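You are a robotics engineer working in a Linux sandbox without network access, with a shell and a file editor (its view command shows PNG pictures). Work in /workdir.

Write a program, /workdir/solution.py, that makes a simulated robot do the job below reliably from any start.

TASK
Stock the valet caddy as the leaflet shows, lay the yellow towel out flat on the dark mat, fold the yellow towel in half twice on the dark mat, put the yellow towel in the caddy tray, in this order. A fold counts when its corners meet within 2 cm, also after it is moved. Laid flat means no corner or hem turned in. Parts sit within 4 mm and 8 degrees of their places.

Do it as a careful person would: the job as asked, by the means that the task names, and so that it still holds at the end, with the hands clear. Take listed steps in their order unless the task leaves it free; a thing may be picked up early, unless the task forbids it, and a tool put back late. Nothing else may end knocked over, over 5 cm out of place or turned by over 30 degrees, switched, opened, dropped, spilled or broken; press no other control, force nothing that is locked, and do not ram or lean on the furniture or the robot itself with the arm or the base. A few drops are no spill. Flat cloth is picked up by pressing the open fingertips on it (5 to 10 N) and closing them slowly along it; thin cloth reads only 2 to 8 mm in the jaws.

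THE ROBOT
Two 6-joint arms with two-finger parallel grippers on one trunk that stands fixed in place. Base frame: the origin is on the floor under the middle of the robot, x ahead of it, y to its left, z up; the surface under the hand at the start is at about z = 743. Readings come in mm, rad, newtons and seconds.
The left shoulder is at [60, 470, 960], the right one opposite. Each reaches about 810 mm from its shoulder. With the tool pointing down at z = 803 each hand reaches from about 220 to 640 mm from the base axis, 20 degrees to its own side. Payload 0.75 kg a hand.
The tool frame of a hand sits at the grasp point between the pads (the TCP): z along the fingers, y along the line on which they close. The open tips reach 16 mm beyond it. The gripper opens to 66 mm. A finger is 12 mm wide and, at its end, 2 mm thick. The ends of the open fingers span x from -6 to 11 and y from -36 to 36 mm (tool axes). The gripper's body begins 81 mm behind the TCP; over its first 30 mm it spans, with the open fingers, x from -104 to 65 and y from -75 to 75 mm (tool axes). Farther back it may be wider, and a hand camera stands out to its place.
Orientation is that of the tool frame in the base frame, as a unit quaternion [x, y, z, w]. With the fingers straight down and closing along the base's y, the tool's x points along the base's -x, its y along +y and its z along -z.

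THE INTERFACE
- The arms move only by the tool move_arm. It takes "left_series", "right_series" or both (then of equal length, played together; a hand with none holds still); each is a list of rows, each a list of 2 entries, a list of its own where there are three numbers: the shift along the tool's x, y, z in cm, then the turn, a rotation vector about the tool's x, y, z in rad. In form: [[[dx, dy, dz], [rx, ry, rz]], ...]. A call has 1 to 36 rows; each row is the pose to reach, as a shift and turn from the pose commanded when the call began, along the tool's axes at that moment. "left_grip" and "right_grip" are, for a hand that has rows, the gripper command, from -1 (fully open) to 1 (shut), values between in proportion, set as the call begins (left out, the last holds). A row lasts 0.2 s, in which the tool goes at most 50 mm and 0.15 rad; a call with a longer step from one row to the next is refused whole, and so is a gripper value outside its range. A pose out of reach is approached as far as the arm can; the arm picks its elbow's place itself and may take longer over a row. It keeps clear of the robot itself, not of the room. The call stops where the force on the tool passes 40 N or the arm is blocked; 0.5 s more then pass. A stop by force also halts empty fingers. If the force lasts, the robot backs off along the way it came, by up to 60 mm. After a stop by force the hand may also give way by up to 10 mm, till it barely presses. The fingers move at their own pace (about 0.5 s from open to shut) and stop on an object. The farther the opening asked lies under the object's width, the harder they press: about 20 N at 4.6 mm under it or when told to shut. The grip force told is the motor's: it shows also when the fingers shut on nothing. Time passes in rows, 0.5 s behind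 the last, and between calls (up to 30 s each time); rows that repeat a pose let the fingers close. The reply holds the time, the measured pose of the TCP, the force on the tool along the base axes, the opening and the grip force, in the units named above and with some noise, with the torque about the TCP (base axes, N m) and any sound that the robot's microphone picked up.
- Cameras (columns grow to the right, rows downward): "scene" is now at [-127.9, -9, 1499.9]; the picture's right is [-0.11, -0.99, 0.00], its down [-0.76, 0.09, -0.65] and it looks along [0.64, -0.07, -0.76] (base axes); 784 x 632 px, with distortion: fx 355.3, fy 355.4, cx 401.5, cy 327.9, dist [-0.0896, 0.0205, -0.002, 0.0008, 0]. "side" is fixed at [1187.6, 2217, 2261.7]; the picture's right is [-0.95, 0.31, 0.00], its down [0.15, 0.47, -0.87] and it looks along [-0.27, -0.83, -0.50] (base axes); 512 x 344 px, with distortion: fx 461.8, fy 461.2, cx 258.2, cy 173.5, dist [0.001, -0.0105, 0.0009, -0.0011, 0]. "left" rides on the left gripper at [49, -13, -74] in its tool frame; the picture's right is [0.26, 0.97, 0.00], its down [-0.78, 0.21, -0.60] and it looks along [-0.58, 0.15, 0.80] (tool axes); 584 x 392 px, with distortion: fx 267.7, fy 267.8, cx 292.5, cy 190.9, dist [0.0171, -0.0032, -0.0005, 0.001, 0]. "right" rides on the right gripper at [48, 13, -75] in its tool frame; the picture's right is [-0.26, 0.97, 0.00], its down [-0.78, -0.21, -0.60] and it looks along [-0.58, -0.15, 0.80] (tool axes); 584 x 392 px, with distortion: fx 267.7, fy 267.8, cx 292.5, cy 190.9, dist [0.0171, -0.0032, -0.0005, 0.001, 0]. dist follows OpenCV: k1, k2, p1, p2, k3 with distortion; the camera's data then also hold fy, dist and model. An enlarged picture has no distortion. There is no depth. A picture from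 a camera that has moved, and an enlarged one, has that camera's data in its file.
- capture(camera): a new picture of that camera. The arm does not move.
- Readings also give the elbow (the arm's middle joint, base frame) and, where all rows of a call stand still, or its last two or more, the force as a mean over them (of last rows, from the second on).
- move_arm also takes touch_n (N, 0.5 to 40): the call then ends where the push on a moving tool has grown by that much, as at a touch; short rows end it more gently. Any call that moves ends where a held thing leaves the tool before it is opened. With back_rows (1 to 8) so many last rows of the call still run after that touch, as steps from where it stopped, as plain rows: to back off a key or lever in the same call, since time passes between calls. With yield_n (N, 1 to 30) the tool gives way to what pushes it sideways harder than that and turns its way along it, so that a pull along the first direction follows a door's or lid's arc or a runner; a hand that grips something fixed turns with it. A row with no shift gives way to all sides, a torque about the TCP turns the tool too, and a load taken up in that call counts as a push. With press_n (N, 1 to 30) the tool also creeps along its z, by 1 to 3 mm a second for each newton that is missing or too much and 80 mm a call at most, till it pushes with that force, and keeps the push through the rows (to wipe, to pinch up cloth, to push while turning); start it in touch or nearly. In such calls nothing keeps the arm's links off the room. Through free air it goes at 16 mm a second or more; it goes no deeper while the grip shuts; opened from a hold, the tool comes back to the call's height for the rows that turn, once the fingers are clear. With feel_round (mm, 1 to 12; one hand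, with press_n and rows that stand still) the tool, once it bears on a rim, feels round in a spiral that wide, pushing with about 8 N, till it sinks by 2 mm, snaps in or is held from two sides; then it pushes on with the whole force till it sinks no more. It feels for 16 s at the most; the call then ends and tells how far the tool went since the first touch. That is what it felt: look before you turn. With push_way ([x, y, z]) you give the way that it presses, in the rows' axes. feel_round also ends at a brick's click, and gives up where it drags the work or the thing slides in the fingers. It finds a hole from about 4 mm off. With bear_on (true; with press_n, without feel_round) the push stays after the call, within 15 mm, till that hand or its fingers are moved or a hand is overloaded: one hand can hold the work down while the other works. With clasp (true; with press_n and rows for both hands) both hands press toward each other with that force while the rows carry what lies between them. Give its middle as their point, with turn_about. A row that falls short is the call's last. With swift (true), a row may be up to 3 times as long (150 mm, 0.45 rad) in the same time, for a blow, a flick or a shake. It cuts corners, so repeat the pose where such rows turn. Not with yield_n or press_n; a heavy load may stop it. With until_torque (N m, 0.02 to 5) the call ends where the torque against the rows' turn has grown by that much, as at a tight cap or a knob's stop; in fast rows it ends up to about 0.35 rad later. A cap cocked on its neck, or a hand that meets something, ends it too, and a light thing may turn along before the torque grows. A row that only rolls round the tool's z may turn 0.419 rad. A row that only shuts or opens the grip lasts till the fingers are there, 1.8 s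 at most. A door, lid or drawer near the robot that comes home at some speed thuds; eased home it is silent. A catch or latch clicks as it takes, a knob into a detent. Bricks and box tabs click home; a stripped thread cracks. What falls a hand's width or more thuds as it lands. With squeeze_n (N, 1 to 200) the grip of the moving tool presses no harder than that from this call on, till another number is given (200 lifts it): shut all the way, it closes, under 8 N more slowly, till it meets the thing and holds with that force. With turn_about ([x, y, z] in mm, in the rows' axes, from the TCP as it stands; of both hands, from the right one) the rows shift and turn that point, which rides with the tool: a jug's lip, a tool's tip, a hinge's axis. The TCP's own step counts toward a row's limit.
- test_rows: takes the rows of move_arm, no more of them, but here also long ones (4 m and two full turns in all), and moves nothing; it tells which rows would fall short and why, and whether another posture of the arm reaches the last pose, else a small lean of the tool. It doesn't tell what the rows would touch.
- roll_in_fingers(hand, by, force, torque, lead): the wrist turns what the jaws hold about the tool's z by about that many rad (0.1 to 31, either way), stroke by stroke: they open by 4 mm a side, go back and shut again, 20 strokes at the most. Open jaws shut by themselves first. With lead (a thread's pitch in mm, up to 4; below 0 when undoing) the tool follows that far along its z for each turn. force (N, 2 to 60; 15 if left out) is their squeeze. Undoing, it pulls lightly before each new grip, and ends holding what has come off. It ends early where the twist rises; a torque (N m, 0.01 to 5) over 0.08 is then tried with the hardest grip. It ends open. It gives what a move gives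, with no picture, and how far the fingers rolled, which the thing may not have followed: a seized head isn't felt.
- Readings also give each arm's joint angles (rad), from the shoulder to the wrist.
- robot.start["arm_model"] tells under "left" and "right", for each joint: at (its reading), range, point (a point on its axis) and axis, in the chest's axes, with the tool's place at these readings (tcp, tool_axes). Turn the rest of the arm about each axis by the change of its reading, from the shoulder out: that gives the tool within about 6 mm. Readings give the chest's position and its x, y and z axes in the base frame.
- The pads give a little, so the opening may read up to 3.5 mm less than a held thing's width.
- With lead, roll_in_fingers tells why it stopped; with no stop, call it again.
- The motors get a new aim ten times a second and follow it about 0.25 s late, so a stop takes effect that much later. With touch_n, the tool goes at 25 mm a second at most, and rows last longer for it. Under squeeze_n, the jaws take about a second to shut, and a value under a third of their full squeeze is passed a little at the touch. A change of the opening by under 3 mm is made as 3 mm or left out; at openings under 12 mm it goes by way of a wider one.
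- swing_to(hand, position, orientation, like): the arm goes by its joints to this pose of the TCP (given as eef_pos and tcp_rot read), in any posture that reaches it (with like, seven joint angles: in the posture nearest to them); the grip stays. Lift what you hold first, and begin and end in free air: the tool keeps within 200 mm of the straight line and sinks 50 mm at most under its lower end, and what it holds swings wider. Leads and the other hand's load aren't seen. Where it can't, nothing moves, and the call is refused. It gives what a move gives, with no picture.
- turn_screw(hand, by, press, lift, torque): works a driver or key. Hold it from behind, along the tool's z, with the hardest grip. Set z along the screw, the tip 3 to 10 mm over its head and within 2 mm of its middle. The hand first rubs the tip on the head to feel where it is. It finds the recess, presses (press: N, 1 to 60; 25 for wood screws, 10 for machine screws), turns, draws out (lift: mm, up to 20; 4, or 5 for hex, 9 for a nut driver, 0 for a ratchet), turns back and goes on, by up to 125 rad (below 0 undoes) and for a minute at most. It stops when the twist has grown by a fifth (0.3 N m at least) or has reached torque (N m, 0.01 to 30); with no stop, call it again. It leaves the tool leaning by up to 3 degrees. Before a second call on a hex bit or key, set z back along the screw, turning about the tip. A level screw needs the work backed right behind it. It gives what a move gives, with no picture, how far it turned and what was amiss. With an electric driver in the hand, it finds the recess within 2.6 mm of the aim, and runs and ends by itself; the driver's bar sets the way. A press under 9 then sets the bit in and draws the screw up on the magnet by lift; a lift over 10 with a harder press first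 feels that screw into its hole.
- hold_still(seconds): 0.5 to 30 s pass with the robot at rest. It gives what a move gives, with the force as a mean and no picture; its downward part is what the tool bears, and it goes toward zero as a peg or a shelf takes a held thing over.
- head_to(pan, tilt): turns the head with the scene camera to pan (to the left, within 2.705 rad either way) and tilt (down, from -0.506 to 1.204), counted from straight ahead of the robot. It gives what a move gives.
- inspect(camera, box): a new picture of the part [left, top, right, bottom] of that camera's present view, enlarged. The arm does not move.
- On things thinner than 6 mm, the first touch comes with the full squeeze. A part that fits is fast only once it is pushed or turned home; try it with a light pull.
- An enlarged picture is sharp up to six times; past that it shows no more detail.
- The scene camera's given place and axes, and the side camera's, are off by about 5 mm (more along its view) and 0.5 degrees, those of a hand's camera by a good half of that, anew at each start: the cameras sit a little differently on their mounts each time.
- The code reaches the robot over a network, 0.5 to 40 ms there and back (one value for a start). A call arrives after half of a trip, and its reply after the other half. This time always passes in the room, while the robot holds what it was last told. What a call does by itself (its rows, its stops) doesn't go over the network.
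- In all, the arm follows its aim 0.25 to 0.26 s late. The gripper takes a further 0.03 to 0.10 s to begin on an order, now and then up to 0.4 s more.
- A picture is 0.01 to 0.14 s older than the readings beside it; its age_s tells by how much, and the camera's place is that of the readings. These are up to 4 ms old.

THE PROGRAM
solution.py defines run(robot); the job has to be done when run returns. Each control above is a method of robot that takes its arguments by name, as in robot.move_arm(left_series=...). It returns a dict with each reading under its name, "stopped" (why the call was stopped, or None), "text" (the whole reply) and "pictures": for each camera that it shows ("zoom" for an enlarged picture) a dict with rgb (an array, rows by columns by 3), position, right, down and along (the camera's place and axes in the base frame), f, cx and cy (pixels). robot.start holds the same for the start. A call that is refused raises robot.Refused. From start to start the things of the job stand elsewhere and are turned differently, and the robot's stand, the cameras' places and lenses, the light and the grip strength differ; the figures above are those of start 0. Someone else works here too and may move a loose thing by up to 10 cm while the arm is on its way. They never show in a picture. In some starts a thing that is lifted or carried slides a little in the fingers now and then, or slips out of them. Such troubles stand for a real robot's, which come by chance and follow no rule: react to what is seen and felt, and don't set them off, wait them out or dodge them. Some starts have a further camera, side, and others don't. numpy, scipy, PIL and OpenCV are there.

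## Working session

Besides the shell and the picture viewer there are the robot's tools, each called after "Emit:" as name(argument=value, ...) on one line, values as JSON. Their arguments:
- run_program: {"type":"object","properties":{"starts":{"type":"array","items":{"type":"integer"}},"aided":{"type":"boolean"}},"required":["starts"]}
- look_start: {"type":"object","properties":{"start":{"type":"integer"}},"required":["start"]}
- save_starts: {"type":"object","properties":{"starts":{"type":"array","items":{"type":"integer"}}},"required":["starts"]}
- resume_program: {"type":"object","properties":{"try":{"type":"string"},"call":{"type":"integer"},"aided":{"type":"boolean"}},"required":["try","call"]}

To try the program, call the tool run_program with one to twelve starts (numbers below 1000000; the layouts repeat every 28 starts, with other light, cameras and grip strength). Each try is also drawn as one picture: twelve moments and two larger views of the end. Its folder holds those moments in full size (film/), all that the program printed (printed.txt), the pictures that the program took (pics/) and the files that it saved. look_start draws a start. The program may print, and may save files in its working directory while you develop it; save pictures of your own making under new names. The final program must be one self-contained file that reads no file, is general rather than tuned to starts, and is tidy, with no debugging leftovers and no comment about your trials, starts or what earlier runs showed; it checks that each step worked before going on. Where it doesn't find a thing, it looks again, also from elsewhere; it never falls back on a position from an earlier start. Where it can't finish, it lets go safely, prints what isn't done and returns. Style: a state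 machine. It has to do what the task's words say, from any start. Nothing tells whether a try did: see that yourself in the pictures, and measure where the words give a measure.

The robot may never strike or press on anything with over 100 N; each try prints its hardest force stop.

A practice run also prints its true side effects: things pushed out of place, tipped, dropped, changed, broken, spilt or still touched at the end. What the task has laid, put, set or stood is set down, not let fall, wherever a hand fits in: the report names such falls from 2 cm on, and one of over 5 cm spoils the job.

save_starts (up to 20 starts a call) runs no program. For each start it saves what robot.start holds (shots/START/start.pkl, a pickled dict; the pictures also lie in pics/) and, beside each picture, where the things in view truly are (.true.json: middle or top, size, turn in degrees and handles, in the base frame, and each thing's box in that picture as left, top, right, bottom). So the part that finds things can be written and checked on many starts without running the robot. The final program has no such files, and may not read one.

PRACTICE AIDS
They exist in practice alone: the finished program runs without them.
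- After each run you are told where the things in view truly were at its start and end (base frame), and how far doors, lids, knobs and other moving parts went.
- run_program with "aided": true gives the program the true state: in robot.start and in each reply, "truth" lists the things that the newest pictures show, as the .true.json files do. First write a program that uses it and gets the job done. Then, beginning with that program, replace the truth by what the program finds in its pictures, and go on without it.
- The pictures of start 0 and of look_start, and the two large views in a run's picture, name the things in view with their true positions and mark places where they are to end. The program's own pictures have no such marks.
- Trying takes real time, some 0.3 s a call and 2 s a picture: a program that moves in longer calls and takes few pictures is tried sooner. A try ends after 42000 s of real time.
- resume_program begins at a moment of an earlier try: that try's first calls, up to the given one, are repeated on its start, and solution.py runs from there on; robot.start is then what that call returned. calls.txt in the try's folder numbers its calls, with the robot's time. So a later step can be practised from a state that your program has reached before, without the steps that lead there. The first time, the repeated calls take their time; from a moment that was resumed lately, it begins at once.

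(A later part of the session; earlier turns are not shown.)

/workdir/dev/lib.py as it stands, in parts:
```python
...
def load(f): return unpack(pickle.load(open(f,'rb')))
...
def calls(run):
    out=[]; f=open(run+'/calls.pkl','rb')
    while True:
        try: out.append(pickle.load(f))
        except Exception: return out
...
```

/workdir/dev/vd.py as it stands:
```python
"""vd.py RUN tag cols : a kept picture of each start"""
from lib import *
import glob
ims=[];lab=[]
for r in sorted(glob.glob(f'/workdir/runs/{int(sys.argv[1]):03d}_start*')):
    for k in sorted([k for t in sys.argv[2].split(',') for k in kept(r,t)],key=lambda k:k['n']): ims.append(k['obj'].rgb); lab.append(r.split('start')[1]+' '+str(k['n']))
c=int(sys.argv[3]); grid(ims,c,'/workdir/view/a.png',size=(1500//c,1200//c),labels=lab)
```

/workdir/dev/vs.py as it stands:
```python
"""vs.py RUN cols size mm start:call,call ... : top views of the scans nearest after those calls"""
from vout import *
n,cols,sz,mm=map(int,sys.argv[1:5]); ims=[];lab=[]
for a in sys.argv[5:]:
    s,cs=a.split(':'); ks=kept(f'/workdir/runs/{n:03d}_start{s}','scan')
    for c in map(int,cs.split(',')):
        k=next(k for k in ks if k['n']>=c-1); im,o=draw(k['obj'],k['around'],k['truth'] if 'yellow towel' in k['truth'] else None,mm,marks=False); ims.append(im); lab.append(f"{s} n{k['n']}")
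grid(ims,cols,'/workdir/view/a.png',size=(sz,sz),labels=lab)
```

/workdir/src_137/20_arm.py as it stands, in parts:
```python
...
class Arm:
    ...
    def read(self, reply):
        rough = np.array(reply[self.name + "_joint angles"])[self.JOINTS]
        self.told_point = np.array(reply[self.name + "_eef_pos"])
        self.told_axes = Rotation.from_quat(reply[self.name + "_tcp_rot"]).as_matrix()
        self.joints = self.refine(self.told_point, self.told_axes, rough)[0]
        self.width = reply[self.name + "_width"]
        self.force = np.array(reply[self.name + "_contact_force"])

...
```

View /workdir/view/a.png

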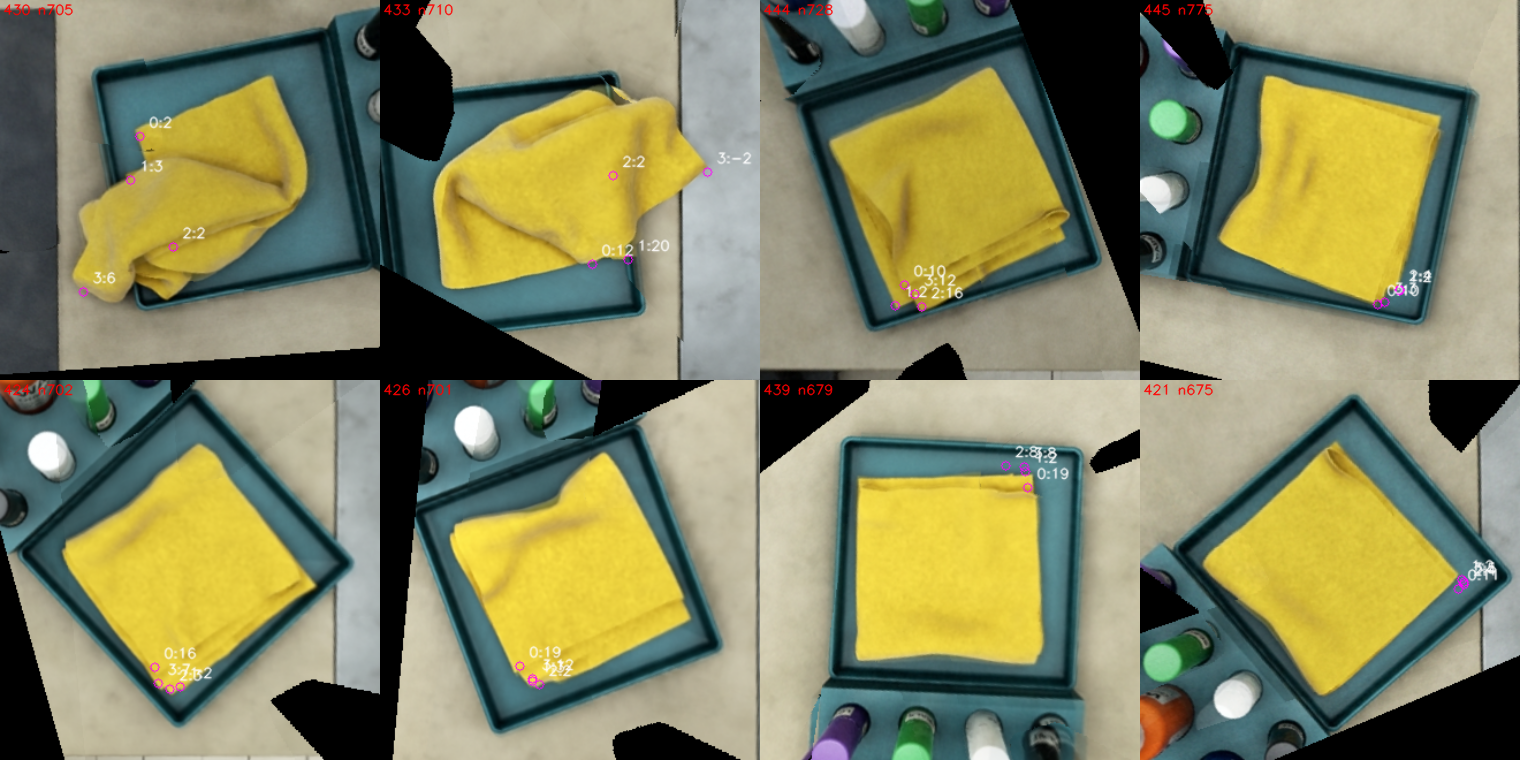

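```bash
cd /workdir/dev; python3 vs.py 137 5 300 420 421:461 424:461,493 425:502,531 430:479 433:463,492 436:465,499 444:483,510 428:468 431:454,485 445:476,506,534,570 431:655; for s in 421 424 425 430 433 436 444 445 431; do echo $s; grep -h "TOWEL scan\|measures\|slacks\|HEM\|== FOLD_ONCE" ../runs/137_start$s/log.txt | sed '/== FOLD_ONCE/,$d' | uniq | sed 's/TOWEL scan.*open/open/' | cut -c1-170 ; done
```

```text
421
[375 566s 592r] open 0.24 top 809.00 {}
[375 566s 592r] measures [540.2,267.6] 0.47 [-65.5,-91.3,-234.6,-161.3] rag 51.13 area 0.25
[461 719s 1030r] open 0.96 top 752.00 {}
[461 719s 1030r] measures [434.2,-5.1] 0.02 [-12.6,4.0,-9.1,-5.5] rag 6.27 area 1.01
424
[371 547s 578r] open 0.31 top 801.00 {}
[371 547s 578r] measures [483.8,231.1] 0.16 [-111.3,-147.2,-136.7,-135.2] rag 38.02 area 0.32
[461 733s 1153r] open 0.94 top 760.00 {}
[461 733s 1153r] measures [439.6,-64.8] -0.01 [-22.8,3.8,-16.3,-4.7] rag 19.25 area 0.99
[461 733s 1153r] slacks [[0,1],[3.83,0.0]] [[1,2],[8.2,16.5]] [[2,3],[7.6,2.4]] [[0,3],[0.0,0.0]]
[461 733s 1154r] HEM [1,2] [-2.9,18.6] [-3.1,-18.6]
[493 791s 1243r] open 0.98 top 750.00 {}
[493 791s 1243r] measures [432.0,-64.6] -0.01 [-3.3,3.4,-5.3,-5.0] rag 3.05 area 1.03
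425
[376 567s 585r] open 0.29 top 792.00 {}
[376 567s 585r] measures [582.7,246.2] 0.18 [-121.7,-148.3,-154.5,-139.6] rag 28.03 area 0.30
[418 660s 826r] open 0.55 top 772.00 {}
[418 660s 826r] measures [348.0,187.8] -0.13 [-97.6,53.9,-92.9,-22.6] rag 82.79 area 0.57
[502 813s 1317r] open 0.94 top 767.00 {}
[502 813s 1317r] measures [451.4,-107.5] 0.01 [-22.2,6.5,-3.1,-16.4] rag 10.47 area 0.98
[502 813s 1317r] slacks [[0,1],[21.2,12.0]] [[1,2],[0.0,3.46]] [[2,3],[5.1,2.4]] [[0,3],[8.8,0.0]]
[502 813s 1318r] slacks [[0,1],[21.2,12.0]] [[1,2],[0.0,3.46]] [[2,3],[5.1,2.4]] [[0,3],[8.8,0.0]]
[502 813s 1318r] HEM [0,1] [13.5,3.0] [-30.5,3.0]
[531 865s 1408r] open 0.96 top 758.00 {}
[531 865s 1408r] measures [447.9,-107.3] 0.04 [0.7,3.8,-11.3,-13.0] rag 6.13 area 1.01
430
[394 601s 639r] open 0.30 top 798.00 {}
[479 756s 1134r] open 0.97 top 758.00 {}
[479 756s 1134r] measures [436.1,-16.9] 0.01 [0.2,4.3,-7.7,-10.9] rag 4.95 area 1.03
433
[377 564s 596r] open 0.31 top 788.00 {}
[377 564s 596r] measures [540.8,309.8] -0.03 [-76.0,-165.0,-106.3,-149.0] rag 32.77 area 0.32
[463 736s 1100r] open 0.96 top 757.00 {}
[463 736s 1100r] measures [437.9,-22.6] -0.04 [-7.7,-0.2,-19.5,-7.6] rag 15.31 area 1.00
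[463 736s 1100r] slacks [[0,1],[0.0,0.0]] [[1,2],[6.2,13.1]] [[2,3],[2.28,0.0]] [[0,3],[8.2,0.0]]
[463 736s 1100r] HEM [1,2] [-2.6,15.3] [-3.4,-15.2]
[492 792s 1188r] open 0.99 top 751.00 {}
[492 792s 1188r] measures [431.2,-21.7] -0.04 [2.2,-0.4,-2.7,-7.5] rag 3.73 area 1.03
436
[377 559s 584r] open 0.28 top 793.00 {}
[377 559s 584r] measures [510.2,417.1] -0.33 [-176.1,-165.7,-32.1,-153.0] rag 44.73 area 0.29
[465 724s 1045r] open 0.95 top 753.00 {}
[465 724s 1045r] measures [443.0,5.8] 0.01 [-13.1,1.3,-18.0,-9.7] rag 4.37 area 0.99
[465 724s 1045r] slacks [[0,1],[5.2,0.0]] [[1,2],[0.58,3.21]] [[2,3],[13.7,1.5]] [[0,3],[3.82,2.15]]
[465 724s 1045r] HEM [2,3] [-16.3,-3.2] [5.5,-2.9]
[499 788s 1139r] open 0.97 top 754.00 {}
[499 788s 1139r] measures [442.5,5.3] 0.01 [-18.8,1.5,-4.5,-8.2] rag 7.98 area 1.00
[499 788s 1139r] slacks [[0,1],[6.8,0.0]] [[1,2],[0.1,6.7]] [[0,3],[3.86,2.09]]
[499 788s 1139r] measures [442.5,5.3] 0.01 [-18.8,1.5,-4.5,-8.2] rag 7.98 area 1.00
444
[397 610s 634r] open 0.32 top 792.00 {}
[483 767s 1100r] open 0.96 top 765.00 {}
[483 767s 1100r] measures [452.0,-56.9] -0.01 [-17.7,3.2,-7.9,-3.0] rag 7.44 area 1.01
[483 767s 1100r] slacks [[0,1],[18.5,2.8]] [[1,2],[0.0,0.69]] [[2,3],[11.2,1.9]] [[0,3],[0.0,0.0]]
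[483 767s 1101r] HEM [0,1] [6.8,3.3] [-21.6,2.2]
[510 816s 1168r] open 0.97 top 758.00 {}
[510 816s 1168r] measures [450.0,-57.0] 0.03 [-3.7,3.3,-14.5,-3.7] rag 6.92 area 1.02
445
[386 577s 611r] open 0.29 top 789.00 {}
[476 737s 1122r] open 0.93 top 767.00 {}
[476 737s 1122r] measures [438.5,35.7] 0.03 [-36.5,-6.2,-9.9,-0.3] rag 26.71 area 0.96
[476 737s 1122r] slacks [[0,1],[28.0,0.0]] [[1,2],[10.5,8.8]] [[2,3],[39.8,0.0]] [[0,3],[26.7,0.0]]
[476 737s 1123r] slacks [[0,1],[28.0,0.0]] [[1,2],[10.5,8.8]] [[2,3],[39.8,0.0]] [[0,3],[26.7,0.0]]
[476 737s 1123r] HEM [2,3] [-38.7,-3.8] [7.1,-2.9]
[506 792s 1204r] open 0.94 top 770.00 {}
[506 792s 1204r] measures [435.8,35.6] 0.03 [-39.8,-2.4,4.4,-2.0] rag 21.76 area 0.98
[506 792s 1204r] slacks [[0,1],[27.1,0.0]] [[1,2],[10.7,9.4]] [[0,3],[23.3,0.0]]
[506 792s 1204r] HEM [1,2] [-2.3,14.6] [-3.7,-15.2]
[534 842s 1293r] open 0.96 top 770.00 {}
[534 842s 1293r] measures [432.9,35.4] 0.02 [-26.7,-3.1,3.6,-2.0] rag 22.00 area 0.99
[534 842s 1293r] slacks [[0,1],[28.3,1.9]] [[0,3],[24.2,0.0]]
[534 842s 1293r] HEM [0,3] [2.4,15.5] [3.6,-14.7]
[570 911s 1394r] open 0.96 top 762.00 {}
[570 911s 1394r] measures [431.5,38.6] 0.04 [-29.2,-5.4,1.7,-3.2] rag 20.77 area 0.99
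[570 911s 1394r] slacks [[0,1],[31.0,5.8]]
[570 911s 1394r] measures [431.5,38.6] 0.04 [-29.2,-5.4,1.7,-3.2] rag 20.77 area 0.99
431
[364 549s 579r] open 0.27 top 800.00 {}
[364 549s 579r] measures [538.8,405.6] 0.02 [-101.3,-189.9,-128.0,-148.4] rag 35.71 area 0.28
[454 715s 1061r] open 0.89 top 765.00 {}
[454 715s 1061r] measures [446.9,6.3] 0.01 [-39.5,3.2,-26.4,-3.8] rag 5.51 area 0.94
[454 715s 1062r] measures [446.9,6.3] 0.01 [-39.5,3.2,-26.4,-3.8] rag 5.51 area 0.94
[454 715s 1062r] slacks [[0,1],[41.8,1.0]] [[1,2],[0.0,2.06]] [[2,3],[21.1,0.0]] [[0,3],[0.77,1.02]]
[454 715s 1062r] HEM [2,3] [-22.0,-3.2] [5.1,-3.0]
[485 775s 1150r] open 0.92 top 767.00 {}
[485 775s 1150r] measures [445.2,5.2] 0.02 [-43.4,4.9,-10.6,-5.7] rag 10.39 area 0.96
[485 775s 1150r] slacks [[0,1],[33.9,0.0]] [[1,2],[0.3,9.0]] [[0,3],[2.87,1.72]]
[485 775s 1150r] measures [445.2,5.2] 0.02 [-43.4,4.9,-10.6,-5.7] rag 10.39 area 0.96
[520 837s 1301r] open 0.87 top 763.00 {}
[520 837s 1301r] measures [431.5,21.9] -0.11 [-45.7,-0.7,-45.6,-4.0] rag 31.58 area 0.91
[520 837s 1301r] slacks [[0,1],[40.8,0.0]] [[1,2],[0.0,0.0]] [[2,3],[15.0,0.5]] [[0,3],[8.4,25.7]]
[520 837s 1301r] HEM [0,3] [4.1,24.7] [1.9,-25.6]
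[554 898s 1407r] open 0.88 top 757.00 {}
[554 898s 1407r] measures [433.2,22.6] -0.11 [-45.3,-1.3,-38.8,-3.5] rag 24.47 area 0.91
[554 898s 1407r] slacks [[0,1],[41.4,0.4]] [[1,2],[0.0,0.0]] [[2,3],[19.2,0.0]]
[554 898s 1407r] HEM [2,3] [-20.4,-0.8] [4.59,-3.52]
[584 954s 1497r] open 0.89 top 756.00 {}
[584 954s 1497r] measures [430.5,20.8] -0.14 [-47.4,1.0,-25.6,-3.0] rag 13.19 area 0.93
[584 954s 1497r] slacks [[0,1],[44.4,0.0]] [[1,2],[0.0,0.0]]
[584 954s 1497r] measures [430.5,20.8] -0.14 [-47.4,1.0,-25.6,-3.0] rag 13.19 area 0.93
[623 1028s 1671r] open 0.93 top 771.00 {}
[623 1028s 1671r] measures [429.6,5.4] -0.06 [-30.0,7.3,1.9,-22.2] rag 29.24 area 0.98
[623 1028s 1671r] slacks [[0,1],[13.9,0.0]] [[1,2],[4.93,0.0]] [[2,3],[9.0,0.0]] [[0,3],[24.8,19.8]]
[623 1028s 1671r] HEM [0,3] [5.0,28.3] [0.9,-30.0]
[655 1094s 1769r] open 0.98 top 756.00 {}
[655 1094s 1769r] measures [438.4,10.4] -0.04 [-16.7,0.2,4.2,-3.6] rag 16.68 area 1.02
[699 1177s 1929r] open 0.91 top 764.00 {}
[699 1177s 1929r] measures [440.7,4.5] 0.02 [-25.6,1.4,-27.6,-1.7] rag 13.09 area 0.96
[699 1177s 1929r] slacks [[0,1],[37.7,0.0]] [[1,2],[5.9,4.3]] [[2,3],[30.1,3.0]] [[0,3],[8.4,0.0]]
[699 1177s 1930r] HEM [1,2] [-3.1,8.9] [-2.9,-9.0]
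[727 1230s 2010r] open 0.92 top 760.00 {}
[727 1230s 2010r] measures [439.8,4.8] 0.03 [-26.0,1.8,-26.1,-1.2] rag 12.43 area 0.96
[727 1230s 2010r] slacks [[0,1],[37.9,0.0]] [[2,3],[28.0,2.4]] [[0,3],[9.2,0.0]]
[727 1230s 2011r] measures [439.8,4.8] 0.03 [-26.0,1.8,-26.1,-1.2] rag 12.43 area 0.96
```

View /workdir/view/a.png

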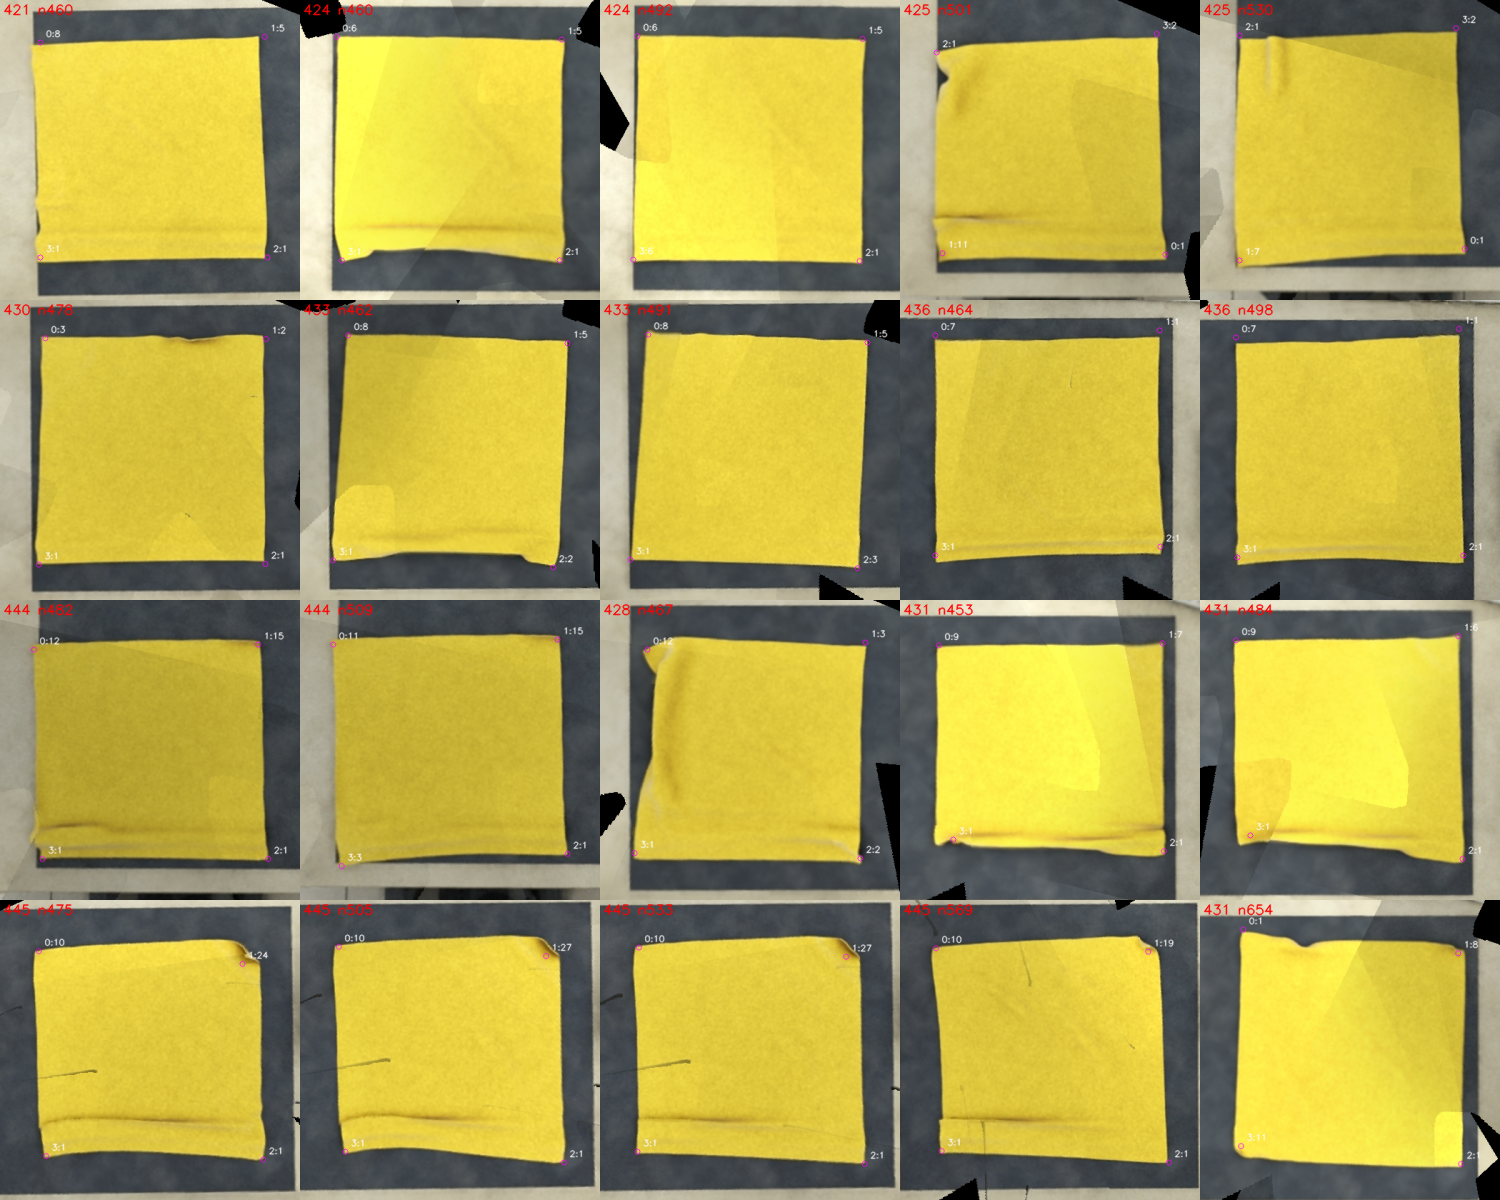

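```bash
cd /workdir; python3 dev/t3.py 128 129 130 131 132 133 134 135 136 2>/dev/null | cut -c1-150; grep -h "ERR hem" runs/13*/log.txt | awk '{print $NF}' | sort -n | uniq -c | tr '\n' ' '; sed -n '/== FOLD_AGAIN/,$p' runs/137_start425/log.txt | grep -v "^\S* \S* \S*   \(down\|drag\)" | cut -c1-200 | head -40
```

```text
128_start292 r10.0 l10.2 z3,4=31,10 far(-1,2) >(9,-5) rough 220/221 F2 11,0 7,-3 -154,-151 z12 tray 208/208 end
129_start337 r6.5 l2.5 z3,4=17,10 far(-1,1) >(-2,-1) rough 19/26 F2 2,0 6,3 2,-2 z16 tray 22/26 tidied 18/24 DONE
129_start339 r2.8 l0.0 l0.0 l0.0 end
129_start342 r2.6 l2.3 z3,4=19,10 far(-2,2) >(4,2) rough 26/27 F2 7,11 5,21 5,0 z8 tray 20/21 tidied 27/27 DONE
129_start345 r2.7 l0.0 l2.7 z3,4=21,16 far(8,18) >(-9,4) rough 19/22 F2 -17,12 -5,2 -10,1 z16 tray 33/33 apart
129_start352 r5.0 l10.8 z3,4=13,8 far(3,9) >(-5,3) rough 27/33 F2 2,4 3,7 -2,-3 z19 tray 19/26 tidied 20/26 DONE
129_start355 r2.8 l2.0 z3,4=35,20 far(-4,7) >(0,0) rough 21/29 F2 -2,14 -2,13 -2,4 z18 tray 13/21 tidied 15/23 DONE
129_start358 r2.8 l0.0 l2.3 z3,4=20,15 far(-24,11) >(-21,11) rough 27/30 F2 -23,15 -2,-6 -10,2 z17 tray 40/43 tidied 37/37 DONE
129_start361 r3.1 l0.0 l2.0 z3,4=31,22 far(6,17) >(8,11) rough 18/26 F2 13,14 25,22 18,14 z15 tray 20/25 tidied 14/22 DONE
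135_start375 r4.0 l3.0 z3,4=22,22 far(28,5) >(2,-3) rough 15/21 F2 4,-1 -3,9 -6,0 z9 tray 30/30 tidied 23/23 DONE
135_start383 r2.9 l10.1 z3,4=21,9 far(2,5) >(41,-11) seen
136_start397 r2.9 l9.6 z3,4=24,5 far(4,6) >(4,4) rough 30/37 F2 4,9 7,0 15,0 z18 tray 32/36 tidied 20/27 DONE
136_start398 r2.6 l1.8 z3,4=18,5 far(4,4) >(33,-18) rough 91/91 F2 35,-16 29,-19 3,-85 z8 even
     28 0.00       2 0.30       1 1.10       3 1.60      20 1.70      16 1.80      41 1.90      28 2.00       9 2.10      19 2.20      39 2.30      21 2.40      11 2.50      16 2.60       4 2.70       8 2.90       1 3.00       2 3.20       1 3.40       2 3.60       1 4.10       1 4.40       1 8.50       1 8.60       1 9.80       1 9.90       1 10.20       1 11.20 [622 997s 1710r] == FOLD_AGAIN
[622 997s 1710r] SAVED job
[629 1014s 1728r]   pressed [320.8,-158.2,747.9] [-4.1,-6.2,10.3]
[630 1016s 1734r]   pinched [343.6,-152.3,746.7] 3.00
[631 1018s 1737r]   scooped [342.1,-157.7] [0.91,2.52] 2.20
[631 1018s 1737r] ERR scooped right 2.20
[636 1025s 1745r]   pressed [323.7,-158.2,749.0] [-5.9,-8.4,10.6]
[637 1027s 1752r]   pinched [349.2,-155.3,748.9] 2.20
[638 1028s 1754r]   scooped [346.8,-157.9] [1.55,0.59] 2.20
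[638 1028s 1754r] ERR scooped right 2.20
[643 1035s 1761r]   pressed [324.4,-159.2,749.8] [-4.9,-5.3,10.2]
[644 1037s 1767r]   pinched [352.2,-157.3,746.3] 2.20
[645 1038s 1769r]   scooped [349.5,-158.8] [2.1,0.24] 2.20
[645 1038s 1769r] ERR scooped right 2.20
[650 1044s 1792r]   pressed [318.9,-39.1,752.4] [-7.0,12.5,10.0]
[651 1047s 1801r]   pinched [342.9,-40.0,748.6] 1.80
[652 1048s 1804r]   scooped [339.9,-37.6] [3.35,-1.56] 1.80
[652 1048s 1804r] ERR scooped left 1.80
[653 1048s 1805r] TOWEL held [[635.0,-157.0,746.0],[351.0,-184.0,762.0],[353.0,-179.0,744.0],[633.0,-159.0,744.0]] open 0.46 top 787.00 {}
[653 1048s 1805r] ERR held [40.2,22.9] [33.4,-17.7] [1.80,2.20]
[655 1051s 1818r] TOWEL pulled [[465.0,-144.0,746.0],[255.0,-192.0,921.0],[248.0,-186.0,907.0],[465.0,-145.0,744.0]] open 0.34 top 944.00 {}
[657 1054s 1828r] ERR lower [467.8,-174.0] None
[659 1055s 1834r] ERR lower [467.8,-174.0] None
[659 1055s 1834r] TROUBLE the towel's far end is not to be seen
[665 1075s 1889r] == FIND_TOWEL
[665 1075s 1889r] SAVED job
[670 1083s 1897r] TOWEL scan [[581.0,-12.0,746.0],[446.0,-56.0,766.0],[429.0,-74.0,744.0],[569.0,10.0,744.0]] open 0.24 top 790.00 {}
[670 1083s 1897r] measures [454.1,-19.0] 0.16 [-14.8,-186.8,-117.5,-210.2] rag 28.13 area 0.26
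[670 1083s 1897r] end
```

```bash
cd /workdir/dev; python3 vd.py 137 lower 4
```

```text
(no output)
```

View /workdir/view/a.png

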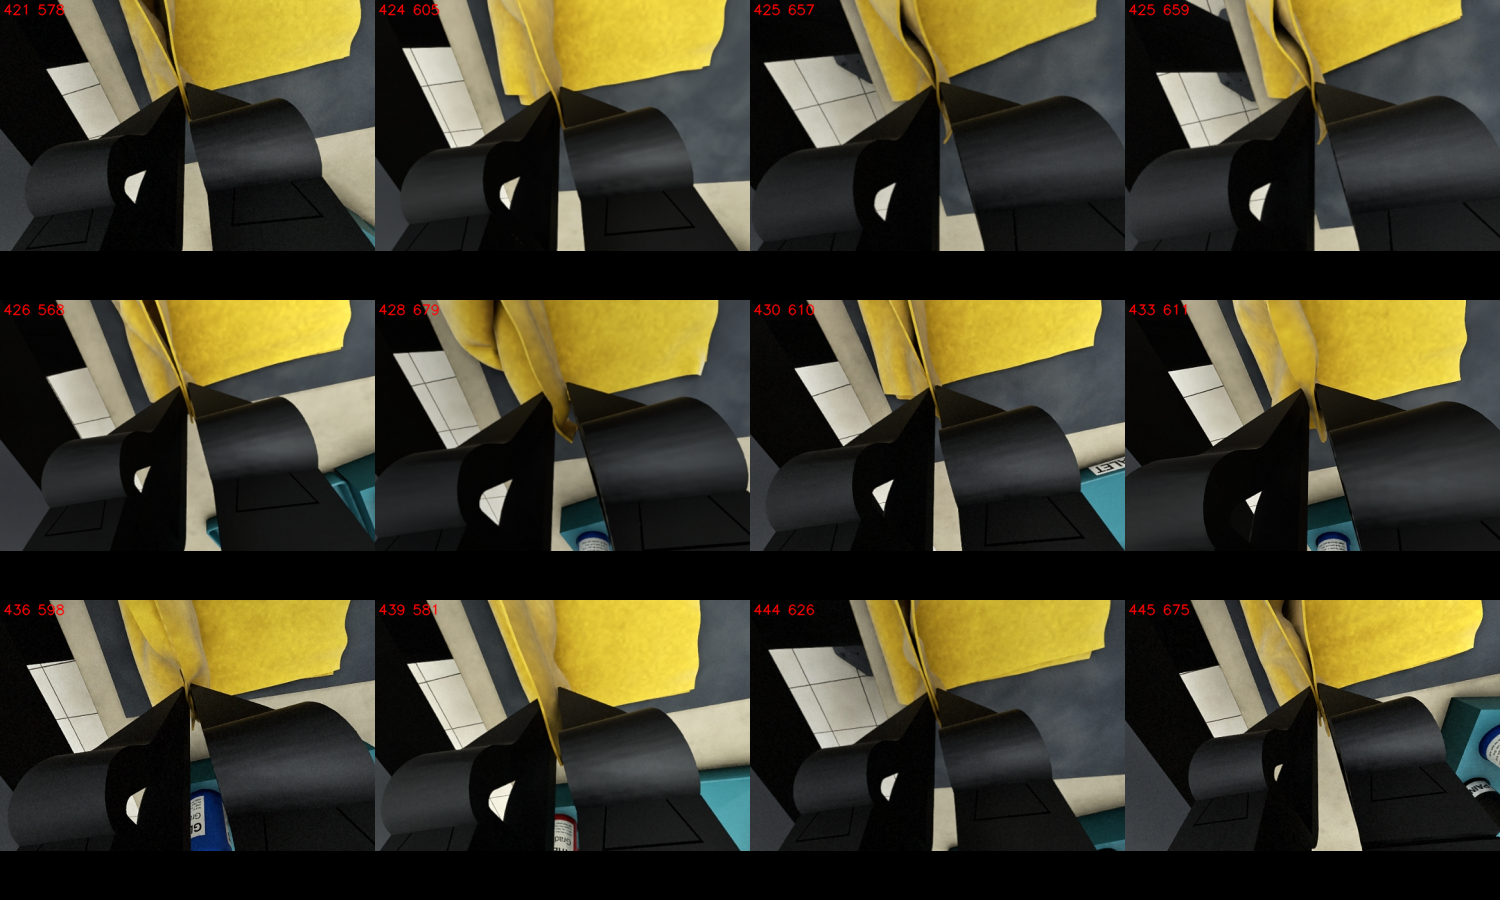

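```bash
cd /workdir; cat > dev/t6.py <<'EOF'
"""t6.py RUN.. : widths during the stow and each layer's corner (u to the open side, v behind the fingertips) when held and when laid"""
import sys,glob,re,pickle,numpy as np
for n in sys.argv[1:]:
  for r in sorted(glob.glob(f'/workdir/runs/{n}*')):
    C=None
    try: L=open(r+'/log.txt').read().split('\n')
    except OSError: continue
    if not any('TOWEL before' in l for l in L): continue
    for l in L:
        g=lambda:np.array(eval(re.search(r'\[\[.*?\]\]',l)[0]))
        if 'TOWEL before' in l:
            B=g(); d=B[:,:2]-B[:,:2].mean(0); I=[int((d@w).argmax()) for w in ([1,-1],[-1,-1],[-1,1],[1,1])]
        if 'TOWEL held3' in l: H=g()[I]; n0=int(l[1:].split()[0])
        if 'SQUEEZE' in l: print(l.split('] ')[1],end=' ')
        if 'TOWEL in ' in l:
            n1=int(l[1:].split()[0]); E=g()[I]
            if C is None:
                f=open(r+'/calls.pkl','rb'); C=[]
                while True:
                    try: C.append(pickle.load(f))
                    except EOFError: break
            cs=[c[3] for c in C[n0-2:n1] if 'right_width' in c[3]]
            p0,p1,pa=[np.array(cs[i]['right_eef_pos'][:2]) for i in (1,-1,-2)]; v=(pa-p1)/np.linalg.norm(pa-p1); u=np.array([v[1],-v[0]])
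            h=(H[:,:2]-p0)@np.array([[0,-1],[1,0]]).T; e=(E[:,:2]-p1)@np.array([u,v]).T
            print(r[-12:],' '.join('%.1f'%c['right_width'] for c in cs).ljust(28),'held',' '.join('%d,%d'%tuple(x) for x in h[1:]-h[0]).ljust(22),'laid %d,%d |'%tuple(e[0]),' '.join('%d,%d'%tuple(x) for x in e[1:]-e[0]))
EOF
python3 dev/t6.py 12 13; ls exp | tr '\n' ' '; ls runs | tail -n 400 | sed 's/_.*//' | uniq -c | tr '\n' ' '
```

```text
base.py c1.py c2.py cl.py cm.py e1.py e2.py e2b.py e3.py e4.py e5.py full.py p1.py res.py s1.py s2.py s3.py s4.py s5.py s6.py s7.py s8.py stock.py t1.py t2.py tw.py x.py x1.py x10.py x2.py x3.py x4.py x5.py x6.py x7.py x8.py x9.py x_105.py x_old.py y1.py y2.py       1 004      12 005       2 006       1 010       4 011       6 012       3 013       1 014       1 015       6 016       1 017       6 018       6 019       1 020       1 021       1 022       1 023       1 024       1 025       1 026       1 027       1 028       1 029       1 030       1 031       1 032       1 033       1 034       1 035       1 036       1 037       1 038       1 039      12 040       1 041       1 042       1 043      12 044       1 045      12 046      12 047      12 048       1 049       1 050       1 051       1 052       1 053       1 054       1 055       1 056       1 057       1 058       1 059       1 060       1 061       1 062       1 063       1 064       1 065       1 066       1 067       1 068       1 069       1 070       1 071       1 072       1 073       1 074       1 075       1 076       1 077       1 078       1 079       1 080       1 081       1 082       1 083       1 084       1 085       1 086       1 087       1 088      12 089       1 090       1 091       1 092       1 093      12 094       1 095       1 096       1 097       1 098       1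 099       1 100       1 101       1 102       1 103       1 104       1 105       1 106       1 107       1 108       1 109      12 110       1 111       1 112      12 113      12 114       1 115       1 116       1 117       1 118       1 119       1 120       1 121       1 122       1 123       1 124       1 125       1 126       1 127       1 128      12 129       1 130       1 131       1 132       1 133       1 134      12 135      12 136      12 137 Traceback (most recent call last):
  File "/workdir/dev/t6.py", line 23, in <module>
    p0,p1,pa=[np.array(cs[i]['right_eef_pos'][:2]) for i in (1,-1,-2)]; v=(pa-p1)/np.linalg.norm(pa-p1); u=np.array([v[1],-v[0]])
                       ~~^^^
IndexError: list index out of range
```

```bash
cd /workdir; sed -i "s/            cs=\[c\[3\] for c in C\[n0-2:n1\]/            o=int(L[0][1:].split()[0]); o=o if o>50 else 0; cs=[c[3] for c in C[n0-o-2:n1-o]/; s/^            p0,p1,pa=/            if len(cs)<4: continue\n            p0,p1,pa=/" dev/t6.py; python3 dev/t6.py 10 11 12 13; head -c 2500 exp/x.py; echo; head -c 2000 exp/x_105.py
```

```text
108_start230 61.1 61.1 17.1 6.2 5.9 5.9 5.3 5.3 held 7,-4 -23,-64 -18,-77   laid -144,11 | -4,2 164,60 178,35
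109_start230 59.5 59.5 18.3 5.3 5.3 5.0 5.0 held -1,-6 8,10 8,31        laid -39,-87 | -1,6 7,-2 11,-8
110_start265 5.5 6.0 6.0 6.0 6.0          held -6,-14 42,-1 12,24     laid 63,95 | -12,4 3,-31 22,-11
110_start271 8.0 7.6 7.8 7.8 7.8          held -34,-19 -23,-4 -21,-1  laid 63,107 | -8,23 3,11 2,14
113_start288 5.6 4.7 4.3 4.3 4.3          held 3,3 -1,-10 5,19        laid 60,112 | 2,8 -6,0 21,-5
113_start291 3.0 3.3 3.0 3.0 3.0          held 18,3 5,-9 -6,9         laid 70,126 | -3,0 0,-18 2,4
113_start292 6.5 6.2 5.2 5.2 5.2          held 2,1 7,0 2,8            laid 71,124 | -11,8 -4,-10 0,-1
113_start294 3.0 3.1 3.1 3.1 3.1          held 9,-2 -4,-13 0,3        laid 75,128 | -7,1 -16,-13 0,0
113_start298 10.0 10.1 4.5 4.5 4.5        held 5,-2 23,-9 6,6         laid 79,112 | -15,9 -8,-29 4,-3
113_start303 7.9 4.7 2.2 2.2 2.2          held 3,6 -14,-15 -8,2       laid 0,144 | -8,31 63,-27 95,-27
114_start318 9.2 9.0 9.2 9.2 9.2          held 32,-45 -12,24 -2,32    laid 41,18 | -53,144 22,-35 1,-11
114_start332 3.2 3.2 3.2 3.2 3.2          held 38,2 10,29 12,47       laid -39,130 | -5,-9 -38,-28 -35,-6
116_start292 60.8 60.2 18.5 7.0 6.8 2.2   held 23,-4 19,8 12,-4       laid 40,62 | -40,-32 -14,-146 9,-162
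120_start292 56.0 56.0 12.2 6.5 6.5 4.2   held 22,-4 17,5 11,-7       laid -30,85 | -18,29 -17,14 -6,24
123_start292 66.0 66.0 17.5 4.2 3.8 3.8   held 24,-15 22,-9 13,-20    laid -30,55 | -16,66 -18,66 -9,74
128_start292 24.5 15.8 6.5 4.8 4.8 4.5    held 12,-1 7,-3 -139,-143   laid -48,85 | 28,-15 31,-11 194,69
129_start337 6.7 6.3 6.3 5.9 5.9 5.9      held 3,2 7,6 5,-1           laid 80,110 | 0,-1 6,-4 11,-20
129_start342 8.9 7.3 5.6 5.0 5.0 5.0 5.0  held 6,11 5,21 5,1          laid 62,107 | 14,-3 8,6 10,-14
129_start345 4.2 4.2 3.8 3.8 3.4 3.4 3.8  held -16,14 -4,4 -9,4       laid 66,135 | 6,-20 10,-32 4,-30
129_start352 8.5 5.6 5.6 5.2 5.2 5.2      held 2,5 2,8 -1,-1          laid 74,107 | 5,0 12,-3 13,-13
129_start355 8.1 6.2 5.9 5.9 5.9 5.9      held -2,14 -2,14 -2,5       laid 70,113 | 1,0 -3,1 0,-11
129_start358 8.5 8.5 8.5 8.5 8.5 8.5      held -23,15 -2,-11 -10,-4   laid 76,135 | -19,7 -4,-30 -5,-28
129_start361 8.2 6.1 6.1 5.8 5.8 5.8      held 14,14 25,21 21,12      laid 74,118 | 4,-3 14,-3 14,-15
134_start292 25.2 15.0 8.2 7.8 7.2 7.2    held 23,-2 18,9 12,-3       laid 74,40 | 27,-1 18,0 29,17
135_start375 5.9 5.6 5.6 5.3 5.3 5.3      held 5,0 -3,11 -6,2         laid 44,121 | 28,0 29,-1 22,-7
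136_start397 6.7 5.8 5.8 5.2 5.2 5.2      held 4,10 7,-1 16,0         laid 69,114 | 11,-4 15,-12 25,-22
137_start421 7.8 6.1 6.1 5.8 5.8 5.8      held 1,10 5,9 1,9           laid 74,111 | 4,-1 2,0 3,-6
137_start424 11.6 6.1 5.1 4.1 4.1 4.1     held 5,5 9,5 8,-9           laid 87,120 | 8,-4 11,-15 3,-27
137_start426 5.7 5.4 5.4 4.5 4.2 4.2 4.2  held -4,11 -3,2 -4,-2       laid 68,121 | 0,0 -2,-12 2,-28
137_start430 6.7 6.4 6.4 2.0 2.0 2.3      held 2,10 2,10 -4,5         laid 22,127 | -64,-23 -87,60 34,-17
137_start433 7.4 6.6 6.6 5.9 5.9 5.9      held 1,6 -1,-6 2,-16        laid 58,140 | -73,-4 -67,77 2,-34
137_start436 7.4 5.9 5.9 5.5 5.5 5.9      held 0,5 6,16 8,14          laid 69,117 | 6,-4 4,0 8,-4
137_start439 8.2 7.3 7.3 7.3 7.3 7.3      held 2,7 8,9 3,-3           laid 68,114 | -17,4 -1,3 2,-13
137_start444 3.4 3.1 3.1 3.1 3.4 3.4 3.4  held -8,14 -3,4 -7,4        laid 79,124 | -21,8 -18,-4 -17,-15
137_start445 7.2 6.7 6.7 5.8 5.8 5.8      held 12,5 19,8 22,4         laid 83,114 | 0,-1 12,-10 13,-18
def begin(robot):
    job=resumed(robot,Job); T=refresh_truth()
    job.layout={p:job.caddy.local(T[p.name]['centre']) for p in PARTS}; job.seated=list(PARTS)
    for a in job.rig.arms: a.obstacles=job.standing()
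    job.left_at=np.array(T['yellow towel']['centre'][:2]); job.towel=True; job.cycle=0; Dev.jaws=False
    return job,job.rig,*job.rig.arms
def VARIANT(job): return 0
def top_view(job,tag='end',h=180):
    job.rig.go({a:a.within_reach(Place(at([300,330*a.side],950.),a.place.yaw)) for a in job.rig.arms})
    c=towel(tag); trace('FOLD',fold_dist(c)); T=Dev.cur.T['yellow towel']; snap('p',at(np.array(T['centre']),750.),(h,h,10))
def examine(*a): pass

def begin(robot):
    job=resumed(robot,Job); T=refresh_truth()
    job.layout={p:job.caddy.local(T[p.name]['centre']) for p in PARTS}; job.seated=list(PARTS)
    for a in job.rig.arms: a.obstacles=job.standing()
    job.left_at=np.array(T['yellow towel']['centre'][:2]); job.towel=True; job.cycle=0; Dev.jaws=False
    return job,job.rig,*job.rig.arms
def VARIANT(job): return 0
def top_view(job,tag='end',h=180):
    job.rig.go({a:a.within_reach(Place(at([300,330*a.side],950.),a.place.yaw)) for a in job.rig.arms})
    c=towel(tag); trace('FOLD',fold_dist(c)); T=Dev.cur.T['yellow towel']; snap('p',at(np.array(T['centre']),750.),(h,h,10))
def pinch2(rig,places,opening):
    for arm in places: rig.rest(arm)
    hover(rig,places,opening)
    for arm,place in places.items():
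        press_down(rig,arm,place,opening); a=arm.place.tip; close_on(rig,arm); trace('ERR pinch',a-place.tip,arm.place.tip-place.tip,arm.width)
def lift_fold(job,shift=0.,opening=44.,inset=50.,slide=30.):
    rig=job.rig; L,R=rig.arms; q=job.towel.quad(); mids=[(q[0]+q[1])/2,(q[2]+q[3])/2]; line=unit(mids[0]-mids[1]); inward=-across(line)
    places={a:pinch_place(a,m-a.side*inset*line+shift*inward,inward,CLOTH_Z,-math.pi/2) for a,m in zip(rig.arms,mids)}
    for arm in places: rig.rest(arm)
    hover(rig,places,opening)
    for arm,place in places.items():
        for o,f in ((54.,8.),(44.,9.),(62.,10.)):
            press_down(rig,arm,place,o); a=arm.place.tip; rig.press({arm:STILL},f,rows=4)
            rig.press({arm:STILL},f,rows=7,opening=0.,squeeze_n=16); trace('ERR pinch',o,a-place.tip,arm.place.tip-place.tip,arm.width,arm.force); towel('pinch')
            if has_cloth(arm): break
    trace('ERR shut',*[a.place.tip-p.tip for a,p in places.items()],L.width,R.width); towel('held')
    end = job.free_near([DECK_X + 112 + SIDE / 2, min(-85, job.mat.origin[1] + MAT_HALF[1] - SIDE / 2 + 12)], 2 * HEM_GRASP)
    track = skimming(end, -LEFTWARD, SIDE / 2 - 26, 12.0,-30); job.left_at=end+SIDE/6*LEFTWAR
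```

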